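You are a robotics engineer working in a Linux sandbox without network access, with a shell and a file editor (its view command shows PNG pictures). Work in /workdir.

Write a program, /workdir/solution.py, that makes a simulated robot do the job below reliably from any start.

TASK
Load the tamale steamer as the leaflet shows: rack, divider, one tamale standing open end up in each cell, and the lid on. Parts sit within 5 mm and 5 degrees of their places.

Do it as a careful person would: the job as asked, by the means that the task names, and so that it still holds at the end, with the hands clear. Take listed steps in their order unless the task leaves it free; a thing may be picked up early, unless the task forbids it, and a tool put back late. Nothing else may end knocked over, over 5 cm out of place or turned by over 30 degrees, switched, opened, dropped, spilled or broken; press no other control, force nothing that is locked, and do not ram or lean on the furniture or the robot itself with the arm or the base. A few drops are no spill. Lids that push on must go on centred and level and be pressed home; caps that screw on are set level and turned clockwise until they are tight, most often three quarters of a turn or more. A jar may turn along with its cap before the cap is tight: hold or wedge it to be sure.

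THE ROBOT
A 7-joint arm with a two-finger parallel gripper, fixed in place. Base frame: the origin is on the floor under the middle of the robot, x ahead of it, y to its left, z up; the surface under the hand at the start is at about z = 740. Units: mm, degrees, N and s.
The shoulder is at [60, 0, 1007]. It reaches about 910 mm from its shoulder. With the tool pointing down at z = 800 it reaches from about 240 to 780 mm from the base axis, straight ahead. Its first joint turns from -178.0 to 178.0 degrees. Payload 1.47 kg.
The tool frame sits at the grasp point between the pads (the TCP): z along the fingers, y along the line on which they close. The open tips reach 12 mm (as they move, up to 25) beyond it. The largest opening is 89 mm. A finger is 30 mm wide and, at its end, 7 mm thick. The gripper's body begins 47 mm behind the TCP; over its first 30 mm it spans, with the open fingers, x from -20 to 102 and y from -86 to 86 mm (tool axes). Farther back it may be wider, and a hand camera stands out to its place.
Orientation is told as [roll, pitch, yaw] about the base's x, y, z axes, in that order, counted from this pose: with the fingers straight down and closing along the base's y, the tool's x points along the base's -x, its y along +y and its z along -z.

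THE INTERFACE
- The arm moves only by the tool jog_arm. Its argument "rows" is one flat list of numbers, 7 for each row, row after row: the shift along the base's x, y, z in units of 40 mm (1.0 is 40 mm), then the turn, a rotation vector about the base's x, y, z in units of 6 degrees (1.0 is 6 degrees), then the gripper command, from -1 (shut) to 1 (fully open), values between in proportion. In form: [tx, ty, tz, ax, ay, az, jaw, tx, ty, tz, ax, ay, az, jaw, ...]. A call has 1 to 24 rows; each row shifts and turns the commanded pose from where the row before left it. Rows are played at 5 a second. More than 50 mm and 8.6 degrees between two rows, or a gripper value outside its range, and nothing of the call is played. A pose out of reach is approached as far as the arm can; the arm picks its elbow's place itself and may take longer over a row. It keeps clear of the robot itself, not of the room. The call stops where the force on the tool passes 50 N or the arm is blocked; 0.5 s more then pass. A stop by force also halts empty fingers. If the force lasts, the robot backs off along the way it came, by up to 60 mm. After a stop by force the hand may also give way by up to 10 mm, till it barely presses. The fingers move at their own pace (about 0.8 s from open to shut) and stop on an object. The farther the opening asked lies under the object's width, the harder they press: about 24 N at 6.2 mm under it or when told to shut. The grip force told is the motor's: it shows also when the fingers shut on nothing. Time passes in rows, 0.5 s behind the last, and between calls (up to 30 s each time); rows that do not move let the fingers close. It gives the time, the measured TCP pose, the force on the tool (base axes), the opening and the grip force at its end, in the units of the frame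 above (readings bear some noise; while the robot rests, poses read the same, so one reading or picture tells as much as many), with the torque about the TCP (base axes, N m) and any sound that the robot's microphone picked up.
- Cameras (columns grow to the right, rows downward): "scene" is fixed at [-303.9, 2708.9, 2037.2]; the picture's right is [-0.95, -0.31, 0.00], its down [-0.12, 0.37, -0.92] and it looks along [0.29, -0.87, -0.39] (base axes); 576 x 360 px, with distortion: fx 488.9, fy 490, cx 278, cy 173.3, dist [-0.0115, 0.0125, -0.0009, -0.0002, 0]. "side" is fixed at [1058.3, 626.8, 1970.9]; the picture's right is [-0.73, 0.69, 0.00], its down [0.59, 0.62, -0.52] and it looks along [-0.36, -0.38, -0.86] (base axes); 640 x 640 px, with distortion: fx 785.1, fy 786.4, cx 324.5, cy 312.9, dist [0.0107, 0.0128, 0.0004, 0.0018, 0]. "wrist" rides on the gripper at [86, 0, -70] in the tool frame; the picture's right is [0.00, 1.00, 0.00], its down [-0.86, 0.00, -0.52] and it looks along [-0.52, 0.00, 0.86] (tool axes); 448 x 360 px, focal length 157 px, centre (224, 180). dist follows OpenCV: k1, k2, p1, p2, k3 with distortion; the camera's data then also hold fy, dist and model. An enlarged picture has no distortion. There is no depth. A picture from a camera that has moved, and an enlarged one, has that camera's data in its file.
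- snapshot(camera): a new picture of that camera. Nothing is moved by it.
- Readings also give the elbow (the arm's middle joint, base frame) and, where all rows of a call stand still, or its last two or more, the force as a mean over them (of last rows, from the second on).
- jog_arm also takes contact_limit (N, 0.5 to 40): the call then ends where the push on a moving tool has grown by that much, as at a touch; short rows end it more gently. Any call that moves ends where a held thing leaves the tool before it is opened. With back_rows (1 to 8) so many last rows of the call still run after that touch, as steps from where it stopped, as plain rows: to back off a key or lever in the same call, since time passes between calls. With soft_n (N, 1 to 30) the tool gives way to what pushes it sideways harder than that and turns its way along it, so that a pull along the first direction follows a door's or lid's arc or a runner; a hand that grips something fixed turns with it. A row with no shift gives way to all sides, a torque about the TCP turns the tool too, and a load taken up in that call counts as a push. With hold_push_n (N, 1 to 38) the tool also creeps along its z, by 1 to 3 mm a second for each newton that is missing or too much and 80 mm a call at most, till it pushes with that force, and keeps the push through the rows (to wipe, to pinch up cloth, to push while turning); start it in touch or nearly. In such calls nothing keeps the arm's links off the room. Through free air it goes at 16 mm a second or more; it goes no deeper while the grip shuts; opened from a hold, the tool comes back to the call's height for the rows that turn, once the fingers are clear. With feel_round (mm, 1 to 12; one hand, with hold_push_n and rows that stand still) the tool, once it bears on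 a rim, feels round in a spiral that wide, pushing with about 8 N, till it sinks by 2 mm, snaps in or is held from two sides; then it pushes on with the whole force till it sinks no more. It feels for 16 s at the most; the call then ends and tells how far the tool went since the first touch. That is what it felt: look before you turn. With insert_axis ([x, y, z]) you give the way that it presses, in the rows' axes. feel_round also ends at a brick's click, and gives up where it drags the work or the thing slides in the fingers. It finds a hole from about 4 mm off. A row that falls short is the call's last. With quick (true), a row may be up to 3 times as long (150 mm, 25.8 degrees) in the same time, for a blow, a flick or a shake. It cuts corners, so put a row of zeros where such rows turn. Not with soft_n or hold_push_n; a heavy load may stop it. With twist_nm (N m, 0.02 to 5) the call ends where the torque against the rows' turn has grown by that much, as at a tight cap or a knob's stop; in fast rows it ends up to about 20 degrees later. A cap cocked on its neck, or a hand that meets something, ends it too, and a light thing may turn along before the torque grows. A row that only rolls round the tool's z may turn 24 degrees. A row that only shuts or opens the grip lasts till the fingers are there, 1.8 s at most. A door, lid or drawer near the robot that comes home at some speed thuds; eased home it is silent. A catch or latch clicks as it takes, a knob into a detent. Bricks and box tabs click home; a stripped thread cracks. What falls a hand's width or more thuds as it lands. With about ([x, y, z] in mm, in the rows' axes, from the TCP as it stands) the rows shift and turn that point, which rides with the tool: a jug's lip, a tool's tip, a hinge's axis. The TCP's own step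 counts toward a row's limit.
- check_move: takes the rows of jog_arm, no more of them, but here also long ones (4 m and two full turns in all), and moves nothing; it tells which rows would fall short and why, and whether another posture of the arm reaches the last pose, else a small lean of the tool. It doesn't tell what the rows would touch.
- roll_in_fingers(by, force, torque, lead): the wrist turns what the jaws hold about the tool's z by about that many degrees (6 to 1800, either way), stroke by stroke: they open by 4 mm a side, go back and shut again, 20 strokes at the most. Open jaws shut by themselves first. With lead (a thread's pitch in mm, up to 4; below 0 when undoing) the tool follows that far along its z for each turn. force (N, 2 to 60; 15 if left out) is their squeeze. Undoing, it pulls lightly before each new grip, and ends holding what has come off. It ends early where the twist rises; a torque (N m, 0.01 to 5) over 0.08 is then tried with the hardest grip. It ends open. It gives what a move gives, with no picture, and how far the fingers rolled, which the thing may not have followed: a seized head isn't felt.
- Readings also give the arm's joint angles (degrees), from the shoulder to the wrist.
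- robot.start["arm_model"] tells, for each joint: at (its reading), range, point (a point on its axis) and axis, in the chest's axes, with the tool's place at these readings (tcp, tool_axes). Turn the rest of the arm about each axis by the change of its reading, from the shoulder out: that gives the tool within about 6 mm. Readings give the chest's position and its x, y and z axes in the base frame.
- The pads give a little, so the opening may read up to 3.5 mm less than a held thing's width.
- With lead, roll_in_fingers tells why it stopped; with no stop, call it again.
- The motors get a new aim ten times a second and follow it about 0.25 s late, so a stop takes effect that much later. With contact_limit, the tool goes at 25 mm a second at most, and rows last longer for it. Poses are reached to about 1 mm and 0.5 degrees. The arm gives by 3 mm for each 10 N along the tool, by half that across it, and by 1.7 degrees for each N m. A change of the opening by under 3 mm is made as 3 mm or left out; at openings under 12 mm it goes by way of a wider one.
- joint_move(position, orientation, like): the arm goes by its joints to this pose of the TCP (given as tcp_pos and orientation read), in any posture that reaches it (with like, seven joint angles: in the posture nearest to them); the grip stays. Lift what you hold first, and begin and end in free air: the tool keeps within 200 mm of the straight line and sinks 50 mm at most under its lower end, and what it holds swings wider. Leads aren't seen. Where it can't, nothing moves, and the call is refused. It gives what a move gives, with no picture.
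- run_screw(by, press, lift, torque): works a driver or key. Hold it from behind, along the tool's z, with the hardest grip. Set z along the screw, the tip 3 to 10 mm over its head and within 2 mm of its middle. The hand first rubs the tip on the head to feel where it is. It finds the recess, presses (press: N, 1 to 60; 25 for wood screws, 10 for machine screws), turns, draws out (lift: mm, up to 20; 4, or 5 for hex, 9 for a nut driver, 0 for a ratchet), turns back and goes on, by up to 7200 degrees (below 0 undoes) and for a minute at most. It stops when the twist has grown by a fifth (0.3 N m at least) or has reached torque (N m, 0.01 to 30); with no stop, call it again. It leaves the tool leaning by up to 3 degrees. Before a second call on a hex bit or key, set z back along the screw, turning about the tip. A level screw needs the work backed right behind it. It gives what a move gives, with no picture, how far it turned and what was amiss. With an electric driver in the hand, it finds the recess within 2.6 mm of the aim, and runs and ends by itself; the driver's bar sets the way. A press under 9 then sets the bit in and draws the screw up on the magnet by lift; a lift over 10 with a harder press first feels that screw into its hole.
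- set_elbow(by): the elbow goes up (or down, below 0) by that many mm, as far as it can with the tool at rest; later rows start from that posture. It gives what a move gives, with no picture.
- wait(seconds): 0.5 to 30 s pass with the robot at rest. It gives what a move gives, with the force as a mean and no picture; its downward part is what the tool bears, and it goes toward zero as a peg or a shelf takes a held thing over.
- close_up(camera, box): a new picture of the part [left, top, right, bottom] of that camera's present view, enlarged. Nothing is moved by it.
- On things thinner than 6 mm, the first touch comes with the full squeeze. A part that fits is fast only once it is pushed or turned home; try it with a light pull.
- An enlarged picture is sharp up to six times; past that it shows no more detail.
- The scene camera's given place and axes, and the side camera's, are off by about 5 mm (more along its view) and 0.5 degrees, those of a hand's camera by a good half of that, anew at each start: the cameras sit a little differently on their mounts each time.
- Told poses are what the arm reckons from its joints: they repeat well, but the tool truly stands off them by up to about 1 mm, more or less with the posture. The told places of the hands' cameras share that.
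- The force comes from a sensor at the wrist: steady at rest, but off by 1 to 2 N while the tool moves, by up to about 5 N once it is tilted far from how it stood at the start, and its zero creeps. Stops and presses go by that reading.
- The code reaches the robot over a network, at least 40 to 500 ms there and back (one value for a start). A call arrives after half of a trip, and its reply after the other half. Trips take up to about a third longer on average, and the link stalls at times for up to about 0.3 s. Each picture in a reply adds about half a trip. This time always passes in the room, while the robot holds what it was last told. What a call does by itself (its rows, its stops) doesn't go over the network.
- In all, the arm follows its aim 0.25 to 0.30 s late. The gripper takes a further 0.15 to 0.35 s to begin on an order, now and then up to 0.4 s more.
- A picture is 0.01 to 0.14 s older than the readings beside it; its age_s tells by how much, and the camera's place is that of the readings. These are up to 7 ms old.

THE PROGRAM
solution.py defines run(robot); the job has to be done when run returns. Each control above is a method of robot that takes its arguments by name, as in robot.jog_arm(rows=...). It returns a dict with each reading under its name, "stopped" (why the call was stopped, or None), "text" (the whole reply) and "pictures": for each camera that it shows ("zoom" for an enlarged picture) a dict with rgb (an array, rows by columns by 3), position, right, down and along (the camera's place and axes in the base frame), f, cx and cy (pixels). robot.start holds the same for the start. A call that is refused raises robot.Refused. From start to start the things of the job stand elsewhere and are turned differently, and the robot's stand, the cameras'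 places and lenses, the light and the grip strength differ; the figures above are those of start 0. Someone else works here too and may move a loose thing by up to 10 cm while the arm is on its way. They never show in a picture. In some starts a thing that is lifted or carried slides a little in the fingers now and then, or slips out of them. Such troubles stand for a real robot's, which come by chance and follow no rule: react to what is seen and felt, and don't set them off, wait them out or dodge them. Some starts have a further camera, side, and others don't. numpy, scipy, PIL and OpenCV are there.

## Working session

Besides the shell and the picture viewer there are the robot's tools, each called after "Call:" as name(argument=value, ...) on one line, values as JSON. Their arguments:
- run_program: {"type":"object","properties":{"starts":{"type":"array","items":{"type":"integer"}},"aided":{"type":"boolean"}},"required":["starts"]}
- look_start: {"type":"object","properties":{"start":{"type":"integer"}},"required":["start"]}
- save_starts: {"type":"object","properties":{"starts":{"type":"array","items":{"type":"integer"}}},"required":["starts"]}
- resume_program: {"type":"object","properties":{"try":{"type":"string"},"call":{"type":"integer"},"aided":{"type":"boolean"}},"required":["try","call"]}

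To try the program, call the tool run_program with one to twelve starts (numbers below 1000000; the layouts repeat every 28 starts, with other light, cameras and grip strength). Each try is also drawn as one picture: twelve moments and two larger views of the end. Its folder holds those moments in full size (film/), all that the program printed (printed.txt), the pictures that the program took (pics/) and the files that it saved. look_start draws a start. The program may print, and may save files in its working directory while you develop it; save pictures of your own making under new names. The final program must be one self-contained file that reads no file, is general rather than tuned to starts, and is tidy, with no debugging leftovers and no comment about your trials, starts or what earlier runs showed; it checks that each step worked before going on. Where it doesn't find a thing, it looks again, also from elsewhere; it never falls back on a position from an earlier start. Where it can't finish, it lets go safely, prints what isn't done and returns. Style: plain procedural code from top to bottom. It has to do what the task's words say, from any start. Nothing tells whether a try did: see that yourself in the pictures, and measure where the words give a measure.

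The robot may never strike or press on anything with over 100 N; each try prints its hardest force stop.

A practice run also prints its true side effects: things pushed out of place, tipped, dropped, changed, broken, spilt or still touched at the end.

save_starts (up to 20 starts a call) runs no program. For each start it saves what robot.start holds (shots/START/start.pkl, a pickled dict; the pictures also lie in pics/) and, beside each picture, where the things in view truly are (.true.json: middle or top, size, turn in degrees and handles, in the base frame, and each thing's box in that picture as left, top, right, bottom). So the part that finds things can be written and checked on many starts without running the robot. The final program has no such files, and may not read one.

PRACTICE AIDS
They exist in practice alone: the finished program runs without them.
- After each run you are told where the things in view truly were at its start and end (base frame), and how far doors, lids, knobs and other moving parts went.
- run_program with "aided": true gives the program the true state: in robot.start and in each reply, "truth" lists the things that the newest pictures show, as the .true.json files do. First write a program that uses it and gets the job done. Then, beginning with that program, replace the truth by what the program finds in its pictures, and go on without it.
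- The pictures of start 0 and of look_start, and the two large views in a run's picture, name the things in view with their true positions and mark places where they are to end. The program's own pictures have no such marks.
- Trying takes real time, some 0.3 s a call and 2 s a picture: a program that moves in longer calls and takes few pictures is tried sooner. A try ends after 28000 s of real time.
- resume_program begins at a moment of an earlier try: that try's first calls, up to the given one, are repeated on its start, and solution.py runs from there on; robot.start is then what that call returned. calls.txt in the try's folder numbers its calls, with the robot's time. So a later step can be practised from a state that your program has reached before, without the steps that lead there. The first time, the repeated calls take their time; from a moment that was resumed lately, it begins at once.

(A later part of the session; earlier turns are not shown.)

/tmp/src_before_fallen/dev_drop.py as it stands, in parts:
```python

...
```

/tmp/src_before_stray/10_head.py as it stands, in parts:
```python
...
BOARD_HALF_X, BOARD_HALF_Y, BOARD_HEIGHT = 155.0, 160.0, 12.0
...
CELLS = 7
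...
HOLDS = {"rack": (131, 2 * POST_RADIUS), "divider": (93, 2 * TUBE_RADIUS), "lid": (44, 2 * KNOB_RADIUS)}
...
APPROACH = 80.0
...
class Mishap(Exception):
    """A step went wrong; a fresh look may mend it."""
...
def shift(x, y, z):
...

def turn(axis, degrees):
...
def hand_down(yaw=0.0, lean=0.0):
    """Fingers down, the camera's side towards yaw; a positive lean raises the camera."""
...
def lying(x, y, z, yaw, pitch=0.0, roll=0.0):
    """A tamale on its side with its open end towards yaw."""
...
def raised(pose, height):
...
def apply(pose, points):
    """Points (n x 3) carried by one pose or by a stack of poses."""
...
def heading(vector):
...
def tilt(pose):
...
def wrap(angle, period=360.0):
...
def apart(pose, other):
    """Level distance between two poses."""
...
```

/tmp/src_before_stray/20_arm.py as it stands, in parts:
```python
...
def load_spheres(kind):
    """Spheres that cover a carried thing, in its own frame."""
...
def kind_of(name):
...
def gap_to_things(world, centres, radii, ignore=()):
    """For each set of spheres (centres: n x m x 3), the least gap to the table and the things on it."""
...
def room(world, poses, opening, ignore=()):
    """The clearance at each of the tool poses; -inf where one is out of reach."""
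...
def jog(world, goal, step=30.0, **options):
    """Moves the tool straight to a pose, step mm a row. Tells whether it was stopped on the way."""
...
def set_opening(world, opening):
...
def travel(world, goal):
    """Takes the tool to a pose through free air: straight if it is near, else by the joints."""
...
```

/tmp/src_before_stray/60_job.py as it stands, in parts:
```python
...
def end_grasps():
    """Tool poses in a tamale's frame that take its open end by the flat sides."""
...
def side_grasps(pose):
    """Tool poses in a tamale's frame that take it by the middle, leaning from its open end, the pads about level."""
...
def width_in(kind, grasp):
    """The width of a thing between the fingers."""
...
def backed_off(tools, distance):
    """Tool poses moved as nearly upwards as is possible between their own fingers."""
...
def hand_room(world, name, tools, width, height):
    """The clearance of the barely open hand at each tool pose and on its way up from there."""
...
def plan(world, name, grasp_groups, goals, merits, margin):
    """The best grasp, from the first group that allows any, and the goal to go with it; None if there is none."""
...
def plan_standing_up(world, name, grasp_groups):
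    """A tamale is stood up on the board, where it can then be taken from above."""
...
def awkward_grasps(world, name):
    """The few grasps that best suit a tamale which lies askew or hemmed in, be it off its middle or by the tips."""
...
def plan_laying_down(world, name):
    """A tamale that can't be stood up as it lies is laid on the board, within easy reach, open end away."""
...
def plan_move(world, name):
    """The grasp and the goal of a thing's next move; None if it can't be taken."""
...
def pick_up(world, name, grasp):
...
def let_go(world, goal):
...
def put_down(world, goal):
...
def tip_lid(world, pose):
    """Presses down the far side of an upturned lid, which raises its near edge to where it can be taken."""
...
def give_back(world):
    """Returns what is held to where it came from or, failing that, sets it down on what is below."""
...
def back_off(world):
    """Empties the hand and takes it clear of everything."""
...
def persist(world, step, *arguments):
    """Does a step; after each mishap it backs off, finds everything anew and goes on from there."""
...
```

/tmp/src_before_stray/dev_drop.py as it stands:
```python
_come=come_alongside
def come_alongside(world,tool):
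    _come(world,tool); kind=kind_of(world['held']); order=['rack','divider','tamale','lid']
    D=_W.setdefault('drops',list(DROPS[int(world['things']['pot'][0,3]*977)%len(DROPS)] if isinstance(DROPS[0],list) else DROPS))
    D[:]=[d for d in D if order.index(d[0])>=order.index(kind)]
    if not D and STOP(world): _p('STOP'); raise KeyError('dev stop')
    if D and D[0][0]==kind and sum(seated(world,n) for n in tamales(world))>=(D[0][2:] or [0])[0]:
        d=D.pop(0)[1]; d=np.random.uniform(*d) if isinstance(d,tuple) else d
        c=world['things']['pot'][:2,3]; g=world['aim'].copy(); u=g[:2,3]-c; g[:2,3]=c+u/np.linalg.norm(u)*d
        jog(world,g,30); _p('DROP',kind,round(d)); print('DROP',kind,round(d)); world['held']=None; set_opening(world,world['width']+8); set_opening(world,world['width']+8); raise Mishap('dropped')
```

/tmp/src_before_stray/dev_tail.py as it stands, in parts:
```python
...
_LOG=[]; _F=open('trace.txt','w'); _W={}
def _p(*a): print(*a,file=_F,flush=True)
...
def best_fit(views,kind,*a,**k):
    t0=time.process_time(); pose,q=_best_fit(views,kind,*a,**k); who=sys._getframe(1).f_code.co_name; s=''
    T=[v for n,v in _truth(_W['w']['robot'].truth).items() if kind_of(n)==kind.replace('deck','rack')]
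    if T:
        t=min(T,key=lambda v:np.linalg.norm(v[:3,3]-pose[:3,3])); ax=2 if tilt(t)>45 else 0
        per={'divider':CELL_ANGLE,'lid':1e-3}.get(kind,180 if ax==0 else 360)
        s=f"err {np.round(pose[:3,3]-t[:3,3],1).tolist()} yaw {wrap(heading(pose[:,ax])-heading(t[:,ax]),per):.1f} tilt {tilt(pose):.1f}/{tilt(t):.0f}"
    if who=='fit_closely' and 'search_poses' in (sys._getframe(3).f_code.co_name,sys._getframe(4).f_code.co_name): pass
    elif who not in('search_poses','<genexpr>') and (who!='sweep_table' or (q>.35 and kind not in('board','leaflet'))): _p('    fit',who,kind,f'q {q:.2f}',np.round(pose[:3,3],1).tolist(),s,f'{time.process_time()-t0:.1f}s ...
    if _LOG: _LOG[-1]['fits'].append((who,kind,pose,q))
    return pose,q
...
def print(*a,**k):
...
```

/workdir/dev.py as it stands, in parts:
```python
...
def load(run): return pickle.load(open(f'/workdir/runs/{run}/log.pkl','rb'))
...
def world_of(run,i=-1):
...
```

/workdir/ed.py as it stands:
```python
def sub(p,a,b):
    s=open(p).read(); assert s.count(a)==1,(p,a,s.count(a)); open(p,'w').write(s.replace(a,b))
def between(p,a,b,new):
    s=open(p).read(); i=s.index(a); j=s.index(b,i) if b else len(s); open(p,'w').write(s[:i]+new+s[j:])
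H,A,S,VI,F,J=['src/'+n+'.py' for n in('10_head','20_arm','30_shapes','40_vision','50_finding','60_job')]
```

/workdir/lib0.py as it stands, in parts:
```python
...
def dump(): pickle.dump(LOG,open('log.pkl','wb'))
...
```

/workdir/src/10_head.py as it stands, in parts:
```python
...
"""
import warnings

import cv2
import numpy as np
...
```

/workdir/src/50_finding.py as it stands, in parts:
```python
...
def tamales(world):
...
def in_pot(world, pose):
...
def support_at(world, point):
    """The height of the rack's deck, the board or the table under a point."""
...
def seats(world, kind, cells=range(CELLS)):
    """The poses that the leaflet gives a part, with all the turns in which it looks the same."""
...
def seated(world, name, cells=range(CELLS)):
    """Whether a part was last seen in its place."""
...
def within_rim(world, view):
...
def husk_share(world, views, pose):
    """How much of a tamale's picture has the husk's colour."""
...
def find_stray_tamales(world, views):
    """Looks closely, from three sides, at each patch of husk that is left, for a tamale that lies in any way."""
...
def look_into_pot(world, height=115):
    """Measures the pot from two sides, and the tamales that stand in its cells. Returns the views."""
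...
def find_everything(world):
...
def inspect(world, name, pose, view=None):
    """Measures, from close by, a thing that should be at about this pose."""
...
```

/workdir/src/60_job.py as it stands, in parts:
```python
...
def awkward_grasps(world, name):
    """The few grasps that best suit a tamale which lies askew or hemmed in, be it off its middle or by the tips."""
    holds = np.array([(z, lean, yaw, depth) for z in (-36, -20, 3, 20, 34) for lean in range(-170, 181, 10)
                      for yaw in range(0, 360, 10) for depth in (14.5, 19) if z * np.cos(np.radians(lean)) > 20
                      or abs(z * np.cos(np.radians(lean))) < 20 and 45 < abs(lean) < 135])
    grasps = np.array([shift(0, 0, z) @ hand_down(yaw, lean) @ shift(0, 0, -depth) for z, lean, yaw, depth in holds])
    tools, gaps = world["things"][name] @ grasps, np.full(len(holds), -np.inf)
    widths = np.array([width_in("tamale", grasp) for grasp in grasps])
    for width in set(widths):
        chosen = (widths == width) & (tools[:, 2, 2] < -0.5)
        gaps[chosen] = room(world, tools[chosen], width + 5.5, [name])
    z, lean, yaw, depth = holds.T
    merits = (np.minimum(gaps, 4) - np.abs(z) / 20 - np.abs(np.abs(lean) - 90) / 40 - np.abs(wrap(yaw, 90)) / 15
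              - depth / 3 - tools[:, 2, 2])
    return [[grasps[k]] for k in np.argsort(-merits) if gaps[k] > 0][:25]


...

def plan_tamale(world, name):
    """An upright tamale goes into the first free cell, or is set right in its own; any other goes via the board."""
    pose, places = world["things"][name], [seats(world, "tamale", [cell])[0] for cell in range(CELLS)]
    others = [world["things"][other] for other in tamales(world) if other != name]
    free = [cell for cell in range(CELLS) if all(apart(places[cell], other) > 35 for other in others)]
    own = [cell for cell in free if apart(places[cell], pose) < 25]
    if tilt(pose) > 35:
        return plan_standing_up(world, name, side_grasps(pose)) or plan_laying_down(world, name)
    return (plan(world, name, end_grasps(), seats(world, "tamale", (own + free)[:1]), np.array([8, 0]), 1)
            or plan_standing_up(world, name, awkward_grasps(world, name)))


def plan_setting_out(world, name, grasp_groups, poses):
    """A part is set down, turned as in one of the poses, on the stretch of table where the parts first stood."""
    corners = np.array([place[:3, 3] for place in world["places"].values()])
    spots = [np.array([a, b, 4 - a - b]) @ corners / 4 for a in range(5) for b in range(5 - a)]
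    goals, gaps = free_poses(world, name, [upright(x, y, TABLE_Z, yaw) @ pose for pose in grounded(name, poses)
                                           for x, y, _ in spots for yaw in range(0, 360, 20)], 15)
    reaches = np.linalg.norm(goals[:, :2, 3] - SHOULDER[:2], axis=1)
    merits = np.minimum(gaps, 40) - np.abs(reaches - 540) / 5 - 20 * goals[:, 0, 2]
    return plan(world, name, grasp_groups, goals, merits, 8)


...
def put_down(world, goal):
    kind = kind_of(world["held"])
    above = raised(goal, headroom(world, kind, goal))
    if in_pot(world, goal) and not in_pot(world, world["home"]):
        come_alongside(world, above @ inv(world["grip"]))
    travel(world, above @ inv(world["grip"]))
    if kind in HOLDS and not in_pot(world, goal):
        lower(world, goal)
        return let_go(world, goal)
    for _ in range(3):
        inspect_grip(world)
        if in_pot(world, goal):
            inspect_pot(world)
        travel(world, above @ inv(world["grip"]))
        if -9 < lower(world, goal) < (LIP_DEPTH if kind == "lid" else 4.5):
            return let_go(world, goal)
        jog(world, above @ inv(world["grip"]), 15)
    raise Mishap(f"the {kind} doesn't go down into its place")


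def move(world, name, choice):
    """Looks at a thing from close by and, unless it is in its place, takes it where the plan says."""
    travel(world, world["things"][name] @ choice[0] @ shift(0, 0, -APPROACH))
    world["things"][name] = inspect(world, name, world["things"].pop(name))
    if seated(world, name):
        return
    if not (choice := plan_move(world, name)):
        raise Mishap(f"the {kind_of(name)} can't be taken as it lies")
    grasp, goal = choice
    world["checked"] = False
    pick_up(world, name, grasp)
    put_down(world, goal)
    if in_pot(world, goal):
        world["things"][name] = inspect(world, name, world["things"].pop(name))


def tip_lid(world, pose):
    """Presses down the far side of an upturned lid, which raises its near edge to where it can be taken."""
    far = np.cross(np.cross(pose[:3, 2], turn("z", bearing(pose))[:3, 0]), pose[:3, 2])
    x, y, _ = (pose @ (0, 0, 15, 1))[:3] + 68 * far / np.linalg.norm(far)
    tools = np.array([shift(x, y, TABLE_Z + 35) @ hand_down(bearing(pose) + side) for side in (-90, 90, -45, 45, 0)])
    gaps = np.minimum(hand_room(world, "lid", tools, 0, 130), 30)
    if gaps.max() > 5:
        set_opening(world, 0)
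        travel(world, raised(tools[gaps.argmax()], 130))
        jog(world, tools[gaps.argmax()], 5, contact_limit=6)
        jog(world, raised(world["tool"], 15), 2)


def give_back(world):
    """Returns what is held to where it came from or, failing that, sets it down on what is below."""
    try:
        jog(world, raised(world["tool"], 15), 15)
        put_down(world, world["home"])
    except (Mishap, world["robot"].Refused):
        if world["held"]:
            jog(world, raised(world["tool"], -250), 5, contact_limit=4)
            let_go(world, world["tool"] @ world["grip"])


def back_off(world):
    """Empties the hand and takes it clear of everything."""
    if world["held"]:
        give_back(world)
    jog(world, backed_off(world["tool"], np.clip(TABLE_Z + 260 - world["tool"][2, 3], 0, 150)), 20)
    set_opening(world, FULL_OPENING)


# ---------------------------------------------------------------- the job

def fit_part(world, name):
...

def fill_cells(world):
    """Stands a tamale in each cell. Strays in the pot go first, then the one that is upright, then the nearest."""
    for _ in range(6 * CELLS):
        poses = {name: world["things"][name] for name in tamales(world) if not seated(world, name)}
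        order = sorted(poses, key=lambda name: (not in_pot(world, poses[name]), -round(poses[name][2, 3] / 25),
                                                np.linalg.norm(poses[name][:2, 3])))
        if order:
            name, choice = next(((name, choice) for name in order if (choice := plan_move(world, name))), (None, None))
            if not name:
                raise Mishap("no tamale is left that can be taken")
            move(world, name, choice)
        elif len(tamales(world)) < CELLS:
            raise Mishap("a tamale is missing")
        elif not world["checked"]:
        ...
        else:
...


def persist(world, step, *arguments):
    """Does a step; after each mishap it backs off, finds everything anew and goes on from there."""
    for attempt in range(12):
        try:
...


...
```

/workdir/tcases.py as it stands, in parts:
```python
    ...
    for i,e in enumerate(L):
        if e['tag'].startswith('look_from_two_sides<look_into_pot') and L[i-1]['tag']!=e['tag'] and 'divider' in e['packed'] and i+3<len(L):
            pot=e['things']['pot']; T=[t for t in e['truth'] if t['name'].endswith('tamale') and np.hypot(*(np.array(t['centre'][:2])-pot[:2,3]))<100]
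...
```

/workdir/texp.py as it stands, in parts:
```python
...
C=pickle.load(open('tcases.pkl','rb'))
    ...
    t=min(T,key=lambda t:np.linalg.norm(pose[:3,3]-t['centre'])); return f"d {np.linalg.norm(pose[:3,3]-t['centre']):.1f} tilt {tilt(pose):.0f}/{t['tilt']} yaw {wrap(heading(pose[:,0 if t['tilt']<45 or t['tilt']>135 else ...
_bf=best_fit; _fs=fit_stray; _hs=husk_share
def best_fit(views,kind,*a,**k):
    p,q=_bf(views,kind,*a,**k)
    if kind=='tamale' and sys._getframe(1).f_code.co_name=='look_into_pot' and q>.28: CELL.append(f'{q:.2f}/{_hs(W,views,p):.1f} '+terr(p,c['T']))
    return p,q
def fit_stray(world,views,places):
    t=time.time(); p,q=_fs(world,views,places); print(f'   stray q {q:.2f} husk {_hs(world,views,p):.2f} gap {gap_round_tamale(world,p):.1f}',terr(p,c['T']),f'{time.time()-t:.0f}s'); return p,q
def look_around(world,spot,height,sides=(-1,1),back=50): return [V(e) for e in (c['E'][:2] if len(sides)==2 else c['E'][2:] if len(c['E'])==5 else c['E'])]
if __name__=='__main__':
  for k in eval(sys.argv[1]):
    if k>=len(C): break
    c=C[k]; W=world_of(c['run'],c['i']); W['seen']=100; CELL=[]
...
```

View /tmp/a.png

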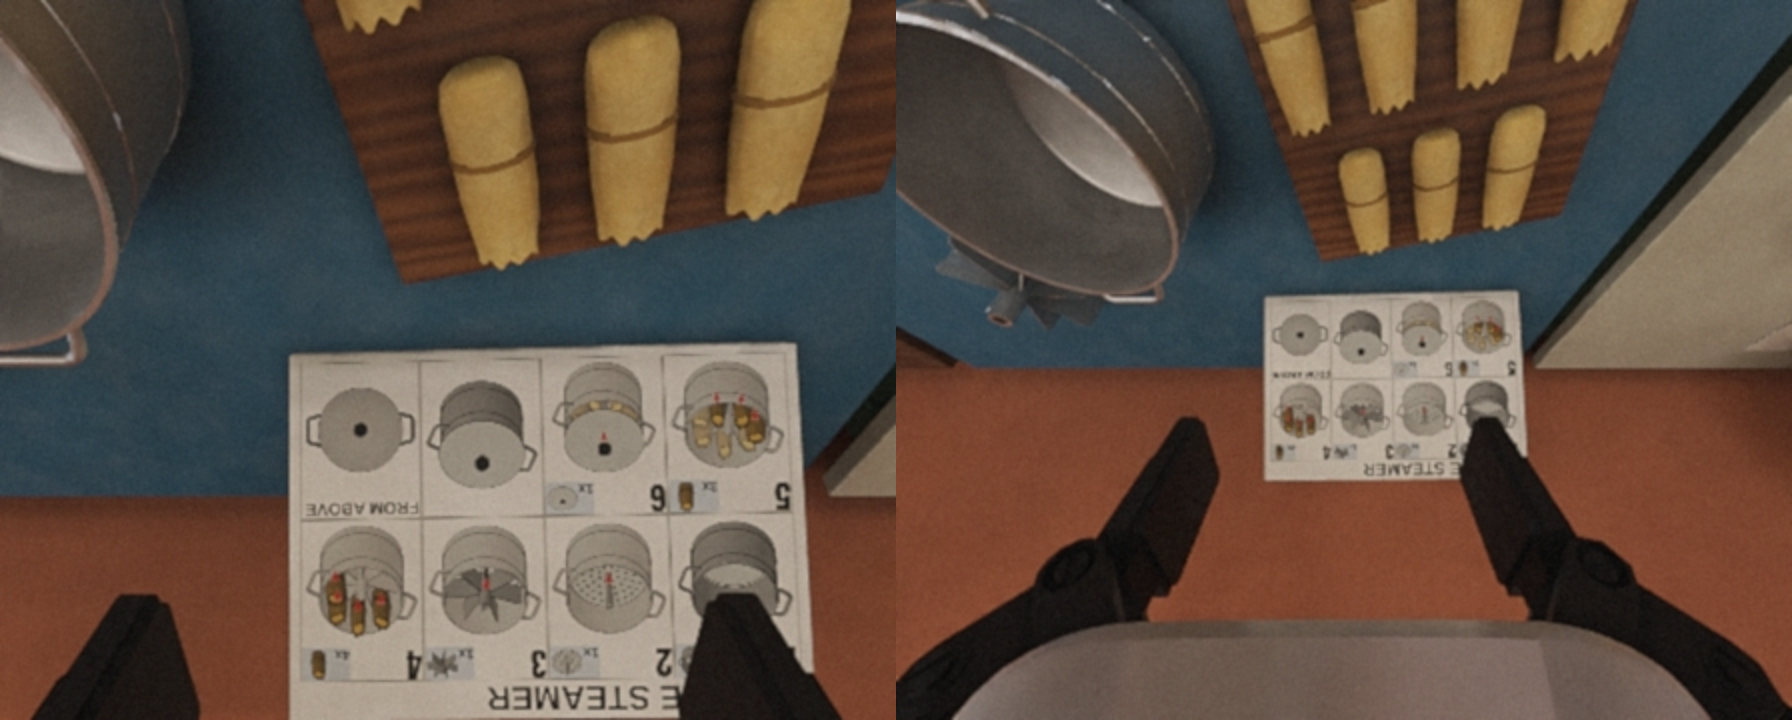

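```bash
cd /workdir; export OMP_NUM_THREADS=1 OPENBLAS_NUM_THREADS=1; cat > /tmp/e.py <<'EOF'
exec(open('ed.py').read())
between(J,'def plan_tamale(','def plan_setting_out','''def free_cells(world, name):
    """The cells, in the leaflet's order, that no other tamale stands in or lies across."""
    spheres, ignore = load_spheres("tamale"), [name, "table", *world["things"].keys() - tamales(world)]
    ways = np.array([[raised(seats(world, "tamale", [cell])[0], z) for z in (0, 100)] for cell in range(CELLS)])
    gaps = gap_to_things(world, apply(ways, spheres[:, :3]), spheres[:, 3], ignore).min(1)
    return np.flatnonzero(gaps > 0).tolist()


def plan_tamale(world, name):
    """An upright tamale goes into the first free cell, or is set right in its own; any other goes via the board."""
    pose, free = world["things"][name], free_cells(world, name)
    own = [cell for cell in free if apart(seats(world, "tamale", [cell])[0], pose) < 25]
    if tilt(pose) > 35:
        return plan_standing_up(world, name, side_grasps(pose)) or plan_laying_down(world, name)
    return (plan(world, name, end_grasps(), seats(world, "tamale", (own + free)[:1]), np.array([8, 0]), 1)
            or in_pot(world, pose) and plan_standing_up(world, name, awkward_grasps(world, name))
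            or not in_pot(world, pose) and plan_standing_up(world, name, awkward_grasps(world, name)))


''')
sub(J,'''            or in_pot(world, pose) and plan_standing_up(world, name, awkward_grasps(world, name))
            or not in_pot(world, pose) and plan_standing_up(world, name, awkward_grasps(world, name)))
''','''            or plan_standing_up(world, name, awkward_grasps(world, name)))
''')
EOF
python3 /tmp/e.py; cat > /tmp/p.py <<'EOF'
exec(open('texp.py').read().split("if __name__")[0])
out={}
for k in eval(sys.argv[1]):
    c=C[k]; W=world_of(c['run'],c['i']); W['seen']=100; CELL=[]
    for n in tamales(W): del W['things'][n]
    pv=look_into_pot(W); find_stray_tamales(W,[within_rim(W,v) for v in pv]); pickle.dump(W,open(f'/tmp/w{k}.pkl','wb'))
EOF
(python3 /tmp/p.py 'range(0,14,2)' > /tmp/o1 2>&1 &  python3 /tmp/p.py 'range(1,14,2)' > /tmp/o2 2>&1; wait); cat > /tmp/q.py <<'EOF'
exec(open('dev.py').read())
for k in eval(sys.argv[1]):
    W=pickle.load(open(f'/tmp/w{k}.pkl','rb'))
    for n in tamales(W):
        if seated(W,n): continue
        t=time.time(); p=W['things'][n]; c=plan_move(W,n)
        print(k,np.round(p[:3,3]-W['things']['pot'][:3,3]),f'tilt {tilt(p):.0f}',free_cells(W,n),c and f"goal {np.round(c[1][:3,3])} tilt {tilt(c[1]):.0f} pads {np.round((c[0]@[0,0,14,1])[:3])} lean {180-tilt(c[0]):.0f} w {width_in('tamale',c[0])} gap {room(W,[p@c[0]],width_in('tamale',c[0])+5.5,[n])[0]:.1f} tooltilt {180-tilt(p@c[0]):.0f}",f'{time.time()-t:.0f}s')
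EOF
python3 /tmp/q.py 'range(14)'
```

```text
0 [39. 43. 86.] tilt 27 [1, 2, 3, 4, 5, 6] goal [550. 246. 809.] tilt 0 pads [-1.  1. 39.] lean 20 w 37 gap 3.6 tooltilt 26 2s
1 [37. 42. 85.] tilt 30 [1, 2, 3, 4, 5, 6] goal [550. 246. 809.] tilt 0 pads [ 0.  0. 34.] lean 10 w 47 gap 0.1 tooltilt 20 2s
2 [-59. -27.  87.] tilt 0 [5, 6] None 1s
2 [-44.   7. 162.] tilt 74 [3, 5, 6] goal [430. 235. 809.] tilt 0 pads [-0.  0.  3.] lean 70 w 36 gap 7.7 tooltilt 4 1s
2 [-22.  65.  88.] tilt 13 [5, 6] goal [390. 231. 809.] tilt 0 pads [-1. -0. 39.] lean 10 w 34 gap 1.2 tooltilt 13 2s
2 [39. 41. 84.] tilt 29 [1, 5, 6] None 2s
3 [40. 51. 87.] tilt 0 [4, 5, 6] None 2s
3 [-57.  32.  87.] tilt 0 [3, 4, 5, 6] goal [367.  34. 827.] tilt 0 pads [ 0.  0. 31.] lean 0 w 33 gap 6.1 tooltilt 0 0s
3 [ 43.  43. 201.] tilt 0 [4, 5, 6] goal [366. -21. 827.] tilt 0 pads [ 0.  0. 31.] lean 0 w 33 gap 64.2 tooltilt 0 0s
4 [64. -0. 87.] tilt 0 [0, 5, 6] goal [488.   5. 827.] tilt 0 pads [ 0.  0. 31.] lean 0 w 33 gap 6.3 tooltilt 0 0s
4 [-44. -25.  85.] tilt 152 [4, 5, 6] None 2s
5 [41. 51. 87.] tilt 0 [1] goal [465.  56. 827.] tilt 0 pads [ 0.  0. 31.] lean 0 w 33 gap 5.6 tooltilt 0 0s
5 [-43. -28.  84.] tilt 152 [4] None 2s
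6 [-28. -17. 119.] tilt 88 [4, 5, 6] goal [481. 306. 778.] tilt 90 pads [-0.  0. 20.] lean 90 w 33 gap 9.6 tooltilt 10 2s
6 [-69.  22.  87.] tilt 0 [6] goal [531. 307. 809.] tilt 0 pads [-0. -0. 34.] lean 10 w 35 gap 0.1 tooltilt 10 2s
7 [-9. 62. 87.] tilt 0 [2, 6] goal [601. 172. 827.] tilt 0 pads [ 0.  0. 31.] lean 0 w 33 gap 6.7 tooltilt 0 0s
7 [-28. -25. 120.] tilt 90 [4, 5, 6] goal [451. 305. 809.] tilt 0 pads [-0. -0.  3.] lean 85 w 36 gap 0.4 tooltilt 6 1s
7 [-71.  22.  87.] tilt 0 [6] None 1s
8 [40. 34. 88.] tilt 23 [1, 2, 3, 4, 5, 6] goal [504. 259. 809.] tilt 0 pads [ 0.  0. 34.] lean 10 w 47 gap 1.0 tooltilt 21 2s
9 [63. -7. 87.] tilt 0 [0, 2, 3, 4, 5, 6] goal [556.  57. 827.] tilt 0 pads [ 0.  0. 31.] lean 20 w 33 gap 0.0 tooltilt 20 0s
9 [38. 33. 88.] tilt 30 [1, 2, 3, 4, 5, 6] None 2s
10 [63. -7. 87.] tilt 0 [0, 2, 3, 4, 5, 6] goal [584. 268. 809.] tilt 0 pads [-0.  0. 34.] lean 30 w 35 gap 4.2 tooltilt 30 2s
10 [40. 33. 84.] tilt 31 [1, 2, 3, 4, 5, 6] None 2s
11 [64. -6. 87.] tilt 0 [0, 5, 6] goal [558.  43. 827.] tilt 0 pads [ 0.  0. 31.] lean 0 w 33 gap 4.8 tooltilt 0 0s
11 [-30.  21. 119.] tilt 92 [4, 5, 6] None 2s
11 [ 4. 67. 87.] tilt 0 [5, 6] None 2s
11 [-71.  21.  87.] tilt 0 [5, 6] None 2s
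12 [-32.  21. 120.] tilt 98 [4, 5, 6] None 2s
12 [-69.  27.  86.] tilt 10 [5, 6] None 2s
12 [ 4. 70. 87.] tilt 0 [5, 6] None 2s
13 [63. -5. 87.] tilt 0 [0, 5, 6] goal [558.  43. 827.] tilt 0 pads [ 0.  0. 31.] lean 0 w 33 gap 5.2 tooltilt 0 0s
13 [-33.  22. 114.] tilt 93 [4, 5, 6] None 2s
13 [-2. 68. 89.] tilt 4 [5, 6] None 2s
13 [-72.  27.  80.] tilt 10 [5, 6] None 2s
```

```bash
cd /workdir; export OMP_NUM_THREADS=1 OPENBLAS_NUM_THREADS=1; cat > /tmp/e.py <<'EOF'
exec(open('ed.py').read())
sub(H,'import warnings\n','import warnings\nfrom contextlib import suppress\n')
between(J,'def give_back(','def back_off(','''def give_back(world):
    """Returns what is held to its place on the table or, failing that, sets it down on what is below."""
    with suppress(Mishap, world["robot"].Refused):
        if not in_pot(world, world["home"]):
            jog(world, raised(world["tool"], 15), 15)
            put_down(world, world["home"])
    if world["held"]:
        jog(world, raised(world["tool"], -250), 5, contact_limit=4)
        let_go(world, world["tool"] @ world["grip"])


''')
sub(J,'''    if kind in HOLDS and not in_pot(world, goal):
        lower''','''    if (kind in HOLDS or tilt(goal) > 45) and not in_pot(world, goal):
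        lower''')
between(J,'def move(world','def tip_lid(','''def carry(world, name, grasp, goal):
    """Takes a thing to a goal and checks the outcome."""
    world["checked"] = False
    pick_up(world, name, grasp)
    put_down(world, goal)
    if in_pot(world, goal):
        world["things"][name] = inspect(world, name, world["things"].pop(name))
    elif in_pot(world, world["home"]) and name not in HOLDS or tilt(goal) > 45:
        del world["things"][name]
        back_off(world)
        find_everything(world)


def move(world, name, choice):
    """Looks at a thing from close by and, unless it is in its place, takes it where a fresh plan says."""
    travel(world, world["things"][name] @ choice[0] @ shift(0, 0, -APPROACH))
    world["things"][name] = inspect(world, name, world["things"].pop(name))
    if not seated(world, name):
        if not (choice := plan_move(world, name)):
            raise Mishap(f"the {kind_of(name)} can't be taken as it lies")
        carry(world, name, *choice)


''')
between(J,'def fill_cells(','def persist(','''def clear_stray(world, strays):
    """Moves one of the tamales that are askew in the pot or, if all are hemmed in, takes a neighbour out."""
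    for name in strays:
        if choice := plan_move(world, name):
            return carry(world, name, *choice)
    inmates = [name for name in tamales(world) if in_pot(world, world["things"][name])]
    for name in sorted(inmates, key=lambda name: apart(world["things"][name], world["things"][strays[0]]))[:3]:
        if choice := plan_standing_up(world, name, end_grasps()):
            return carry(world, name, *choice)
    raise Mishap("a tamale is stuck in the pot")


def bring_tamale(world, names):
    """Moves the first of the tamales that can be taken."""
    for name in names:
        if choice := plan_move(world, name):
            return move(world, name, choice)
    raise Mishap("no tamale is left that can be taken")


def fill_cells(world):
    """Stands a tamale in each cell. Strays in the pot go first, then the one that is upright, then the nearest."""
    for _ in range(6 * CELLS):
        poses = {name: world["things"][name] for name in tamales(world) if not seated(world, name)}
        order = sorted(poses, key=lambda name: (-round(poses[name][2, 3] / 25), np.linalg.norm(poses[name][:2, 3])))
        if strays := [name for name in order if in_pot(world, poses[name])]:
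            clear_stray(world, strays)
        elif order:
            bring_tamale(world, order)
        elif len(tamales(world)) < CELLS:
            raise Mishap("a tamale is missing or askew")
        elif not world["checked"]:
            look_into_pot(world)
        else:
            return
    raise Mishap("the tamales don't stay in their places")


''')
sub(J,'for attempt in range(12)','for attempt in range(20)')
sub(J,'for z in (-36, -20, 3, 20, 34) for','for z in (-46, -34, -20, 3, 20, 34, 46) for')
EOF
python3 /tmp/e.py; cat > /tmp/q2.py <<'EOF'
exec(open('dev.py').read())
rng=np.random.default_rng(int(sys.argv[1])); res=[]
for k in eval(sys.argv[2]):
  for it in range(7):
    W=pickle.load(open(f'/tmp/w{k}.pkl','rb')); pot=W['things']['pot']
    a=rng.uniform(40,140); yaw=a+rng.choice([90,-90])+rng.normal()*25; g=rng.choice([0,0,5,15])
    for r in np.arange(100,200,1.):
        xy=pot[:2,3]+r*np.array([np.cos(np.radians(a)),np.sin(np.radians(a))]); p=lying(*xy,support_at(W,np.r_[xy,0])+16.5,yaw)
        sp=load_spheres('tamale')
        if gap_to_things(W,apply(p,sp[:,:3]),sp[:,3],['board','table'])>g: break
    W['things']['tamale 0']=p; t=time.time(); c=plan_move(W,'tamale 0')
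    print(k,f'a {a:.0f} r {r:.0f} rel {wrap(yaw-a-90,180):.0f} gap {g} z {p[2,3]:.0f}',c and f"tilt {tilt(c[1]):.0f} pads {np.round((c[0]@[0,0,14,1])[2])} lean {180-tilt(c[0]):.0f} w {width_in('tamale',c[0])} tooltilt {180-tilt(p@c[0]):.0f}",f'{time.time()-t:.0f}s')
EOF
(python3 /tmp/q2.py 0 '[0,6]' > /tmp/o1 2>&1 &  python3 /tmp/q2.py 1 '[3,11]' > /tmp/o2 2>&1; wait); cat /tmp/o1 /tmp/o2
```

```text
0 a 104 r 125 rel 16 gap 0 z 756 tilt 90 pads 48.0 lean 70 w 47 tooltilt 22 2s
0 a 42 r 137 rel 9 gap 15 z 756 tilt 90 pads -34.0 lean 90 w 46 tooltilt 20 3s
0 a 101 r 132 rel -18 gap 5 z 756 None 2s
0 a 134 r 136 rel 1 gap 15 z 756 None 2s
0 a 126 r 136 rel -31 gap 0 z 756 None 2s
0 a 58 r 137 rel -8 gap 15 z 756 tilt 90 pads 36.0 lean 60 w 47 tooltilt 31 2s
0 a 70 r 121 rel -3 gap 0 z 756 None 2s
6 a 52 r 127 rel 9 gap 5 z 756 None 2s
6 a 102 r 127 rel -19 gap 0 z 756 None 2s
6 a 138 r 126 rel 6 gap 5 z 756 tilt 90 pads -46.0 lean 120 w 47 tooltilt 30 2s
6 a 109 r 121 rel -4 gap 0 z 756 None 2s
6 a 112 r 127 rel 9 gap 5 z 756 None 2s
6 a 89 r 144 rel 20 gap 15 z 756 tilt 90 pads 35.0 lean 80 w 47 tooltilt 14 2s
6 a 76 r 145 rel 38 gap 5 z 756 tilt 90 pads 46.0 lean 90 w 47 tooltilt 10 2s
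3 a 91 r 137 rel 8 gap 15 z 756 tilt 90 pads 22.0 lean 60 w 47 tooltilt 31 3s
3 a 135 r 123 rel 11 gap 0 z 756 tilt 90 pads -46.0 lean 120 w 47 tooltilt 30 3s
3 a 123 r 122 rel 9 gap 0 z 756 tilt 90 pads -46.0 lean 120 w 47 tooltilt 30 3s
3 a 43 r 139 rel 14 gap 15 z 756 tilt 90 pads 49.0 lean 50 w 47 tooltilt 40 3s
3 a 73 r 138 rel -12 gap 15 z 756 tilt 90 pads 20.0 lean 60 w 47 tooltilt 30 3s
3 a 85 r 121 rel -7 gap 0 z 756 tilt 90 pads -48.0 lean 110 w 47 tooltilt 22 3s
3 a 60 r 121 rel 0 gap 0 z 756 None 2s
11 a 68 r 132 rel 25 gap 0 z 756 tilt 90 pads -47.0 lean 100 w 47 tooltilt 14 3s
11 a 136 r 126 rel -4 gap 5 z 756 None 2s
11 a 68 r 121 rel 5 gap 0 z 756 tilt 90 pads 47.0 lean 80 w 46 tooltilt 22 3s
11 a 52 r 127 rel -9 gap 5 z 756 tilt 90 pads 48.0 lean 60 w 47 tooltilt 31 2s
11 a 101 r 141 rel 17 gap 15 z 756 tilt 90 pads 46.0 lean 90 w 47 tooltilt 0 3s
11 a 93 r 121 rel 4 gap 0 z 756 None 2s
11 a 104 r 142 rel -17 gap 15 z 756 tilt 90 pads -46.0 lean 90 w 47 tooltilt 0 2s
```

```bash
cd /workdir; export OMP_NUM_THREADS=1 OPENBLAS_NUM_THREADS=1; cat > /tmp/e.py <<'EOF'
exec(open('ed.py').read())
sub(J,'def plan_setting_out(','''def plan_shove(world, name):
    """Where the shut fingers start and end to slide a lying tamale lengthwise into the open; None if they can't."""
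    pose, spheres, options = world["things"][name], load_spheres("tamale"), []
    for end, swerve, length in product((-1, 1), (-20, 0, 20), (50, 80)):
        yaw = heading(end * pose[:, 2])
        way = turn("z", yaw + swerve)[:3, 0]
        slid = np.array([shift(*way * gone) @ pose for gone in np.linspace(0, length, 5)])
        gaps = gap_to_things(world, apply(slid, spheres[:, :3]), spheres[:, 3], [name])
        if gaps.min() < min(gaps[0], 0) - 3 or (inv(world["things"]["board"]) @ slid[-1])[0, 3] < 20 - BOARD_HALF_X:
            continue
        freed = gap_to_things(world, apply(slid[-1], spheres[:, :3]), spheres[:, 3], [name, "board", "table"])
        for side, lean in product((-90, 90), (0, 15, 30)):
            start = shift(*apply(pose, np.array([(0, 0, -72 * end)]))[0]) @ hand_down(yaw + side, lean) @ shift(0, 0, -25)
            tools = np.array([shift(*way * gone) @ start for gone in np.linspace(0, length + 5, 5)])
            gap = min(room(world, tools, 0, [name]).min(), hand_room(world, name, tools[::4], 0, 100).min())
            if gap > 1:
                options.append((min(gap, 6) + freed, tools[0], tools[-1]))
    return max(options, key=lambda option: option[0])[1:] if options else None


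def plan_setting_out(''')
sub(H,'from contextlib import suppress\n','from contextlib import suppress\nfrom itertools import product\n')
sub(J,'def give_back(','''def shove(world, start, end):
    set_opening(world, 0)
    travel(world, backed_off(start, 100))
    if not jog(world, start, 8, contact_limit=3):
        jog(world, end, 5, contact_limit=4)
        jog(world, start, 5)


def give_back(''')
sub(J,'''    raise Mishap("no tamale is left that can be taken")
''','''    for name in names:
        if tilt(world["things"][name]) > 60 and (stroke := plan_shove(world, name)):
            shove(world, *stroke)
            return look_afresh(world)
    raise Mishap("no tamale is left that can be taken")
''')
sub(J,'''        back_off(world)
        find_everything(world)


def move(''','''        look_afresh(world)


def move(''')
sub(J,'''# ---------------------------------------------------------------- the job
''','''def look_afresh(world):
    back_off(world)
    find_everything(world)


# ---------------------------------------------------------------- the job
''')
EOF
python3 /tmp/e.py; sed -i "s/^    print(k,f'a {a/    s=c or plan_shove(W,'tamale 0'); print('' if c else s and ('shove',np.round(s[1][:3,3]-s[0][:3,3]),round(180-tilt(s[0]))),k,f'a {a/" /tmp/q2.py;  (python3 /tmp/q2.py 0 '[0,6]' > /tmp/o1 2>&1 &  python3 /tmp/q2.py 1 '[3,11]' > /tmp/o2 2>&1; wait); cat /tmp/o1 /tmp/o2 | grep None
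```

```text
None 0 a 101 r 132 rel -18 gap 5 z 756 None 3s
None 0 a 134 r 136 rel 1 gap 15 z 756 None 3s
None 0 a 126 r 136 rel -31 gap 0 z 756 None 2s
None 0 a 70 r 121 rel -3 gap 0 z 756 None 3s
None 6 a 52 r 127 rel 9 gap 5 z 756 None 2s
None 6 a 102 r 127 rel -19 gap 0 z 756 None 2s
None 6 a 109 r 121 rel -4 gap 0 z 756 None 2s
None 6 a 112 r 127 rel 9 gap 5 z 756 None 2s
None 3 a 60 r 121 rel 0 gap 0 z 756 None 3s
None 11 a 136 r 126 rel -4 gap 5 z 756 None 2s
None 11 a 93 r 121 rel 4 gap 0 z 756 None 2s
```

```bash
cd /workdir; export OMP_NUM_THREADS=1 OPENBLAS_NUM_THREADS=1; cat > /tmp/e.py <<'EOF'
exec(open('ed.py').read())
sub(J,'''product((-90, 90), (0, 15, 30)):
            start = shift(*apply(pose, np.array([(0, 0, -72 * end)]))[0]) @ hand_down(yaw + side, lean) @ shift(0, 0, -25)
''','''product((-90, 90), (0, -10, -20, -30)):
            start = shift(*(pose @ (0, 0, -72 * end, 1))[:3]) @ hand_down(yaw + side, lean) @ shift(0, 0, -29)
''')
EOF
python3 /tmp/e.py;  (python3 /tmp/q2.py 0 '[0,6]' > /tmp/o1 2>&1 &  python3 /tmp/q2.py 1 '[3,11]' > /tmp/o2 2>&1; wait); cat /tmp/o1 /tmp/o2 | grep None
```

```text
('shove', array([-76.,  38.,   0.]), 20) 0 a 101 r 132 rel -18 gap 5 z 756 None 4s
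('shove', array([37., 77.,  0.]), 20) 0 a 134 r 136 rel 1 gap 15 z 756 None 4s
('shove', array([-55.,  -4.,   0.]), 30) 0 a 126 r 136 rel -31 gap 0 z 756 None 3s
('shove', array([-62.,  58.,   0.]), 20) 0 a 70 r 121 rel -3 gap 0 z 756 None 3s
None 6 a 52 r 127 rel 9 gap 5 z 756 None 2s
('shove', array([-55.,   7.,   0.]), 20) 6 a 102 r 127 rel -19 gap 0 z 756 None 2s
('shove', array([-85.,   8.,   0.]), 20) 6 a 109 r 121 rel -4 gap 0 z 756 None 3s
('shove', array([-83., -16.,   0.]), 10) 6 a 112 r 127 rel 9 gap 5 z 756 None 3s
('shove', array([ 84., -14.,   0.]), 20) 3 a 60 r 121 rel 0 gap 0 z 756 None 3s
('shove', array([-41., -37.,   0.]), 20) 11 a 136 r 126 rel -4 gap 5 z 756 None 2s
('shove', array([-84., -10.,   0.]), 20) 11 a 93 r 121 rel 4 gap 0 z 756 None 2s
```

```bash
cd /workdir; cat > /tmp/e.py <<'EOF'
exec(open('ed.py').read())
sub('src/dev_tail.py',"who not in('search_poses','<genexpr>')","who not in('search_poses','<genexpr>','fit_stray')")
sub('src/dev_tail.py',"    if _LOG: _LOG[-1]['fits']","    if _LOG and who!='fit_stray': _LOG[-1]['fits']")
open('src/dev_tail.py','a').write('''_fs=fit_stray
def fit_stray(world,views,places):
    pose,q=_fs(world,views,places); T=[t for t in world['robot'].truth if t['name'].endswith('tamale')]
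    t=min(T,key=lambda t:np.linalg.norm(pose[:3,3]-t['centre'])); _LOG[-1]['fits'].append(('find_stray_tamales','tamale',pose,q))
    _p(f"    fit find_stray q {q:.2f} husk {husk_share(world,views,pose):.2f}",np.round(pose[:3,3]-world['things']['pot'][:3,3]).astype(int).tolist(),f"d {np.linalg.norm(pose[:3,3]-t['centre']):.1f} tilt {tilt(pose):.0f}/{t['tilt']}"); return pose,q
_carry=carry
def carry(world,name,grasp,goal):
    p=world['things'][name]; _p('CARRY',name,np.round(p[:3,3]-world['things']['pot'][:3,3]).astype(int).tolist(),f'tilt {tilt(p):.0f} ->',np.round(goal[:3,3]-world['things']['pot'][:3,3]).astype(int).tolist(),f'tilt {tilt(goal):.0f} pads {(grasp@[0,0,14,1])[2]:.0f} lean {180-tilt(grasp):.0f} w {width_in(kind_of(name),grasp)}'); return _carry(world,name,grasp,goal)
_shove=shove
def shove(world,a,b): _p('SHOVE',np.round(a[:3,3]),np.round(b[:3,3]-a[:3,3])); return _shove(world,a,b)
''')
sub('src/dev_drop.py',"def come_alongside(world,tool):\n    _come(world,tool); kind=kind_of(world['held']);","def come_alongside(world,tool):\n    _come(world,tool); kind=kind_of(world['held']);")
EOF
python3 /tmp/e.py; sed -i 's/look_from_two_sides/look_around/; s/look_from_two/look_around/' tq.sh tcases.py; cat > tt.sh <<'EOF'
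#!/bin/bash
# tt.sh run : only tamale-level events after first DROP
awk '/^DROP/{f=1} f' runs/$1/trace.txt | grep 'DROP\|MISHAP\|CARRY\|SHOVE\|plan.*None\|fit find_stray q' | grep -v 'tilt 90 -> .* tilt 0 pads 3 lean 70 w 47\|, 69\] tilt 0 -> .*87\] tilt 0' | sed -e 's/ [0-9.]*s$//; s/, /,/g; s/tamale //; s/fit find_//' | cut -c1-${2:-140}
EOF
cat > /tmp/d.py <<'EOF'

DROPS=[('tamale',(105,135),1),('tamale',(60,100),2),('tamale',(20,80),5)]
STOP=lambda w:True
EOF
./mk.sh src/dev_tail.py /tmp/d.py src/dev_drop.py
```

```text
1688 solution.py
```

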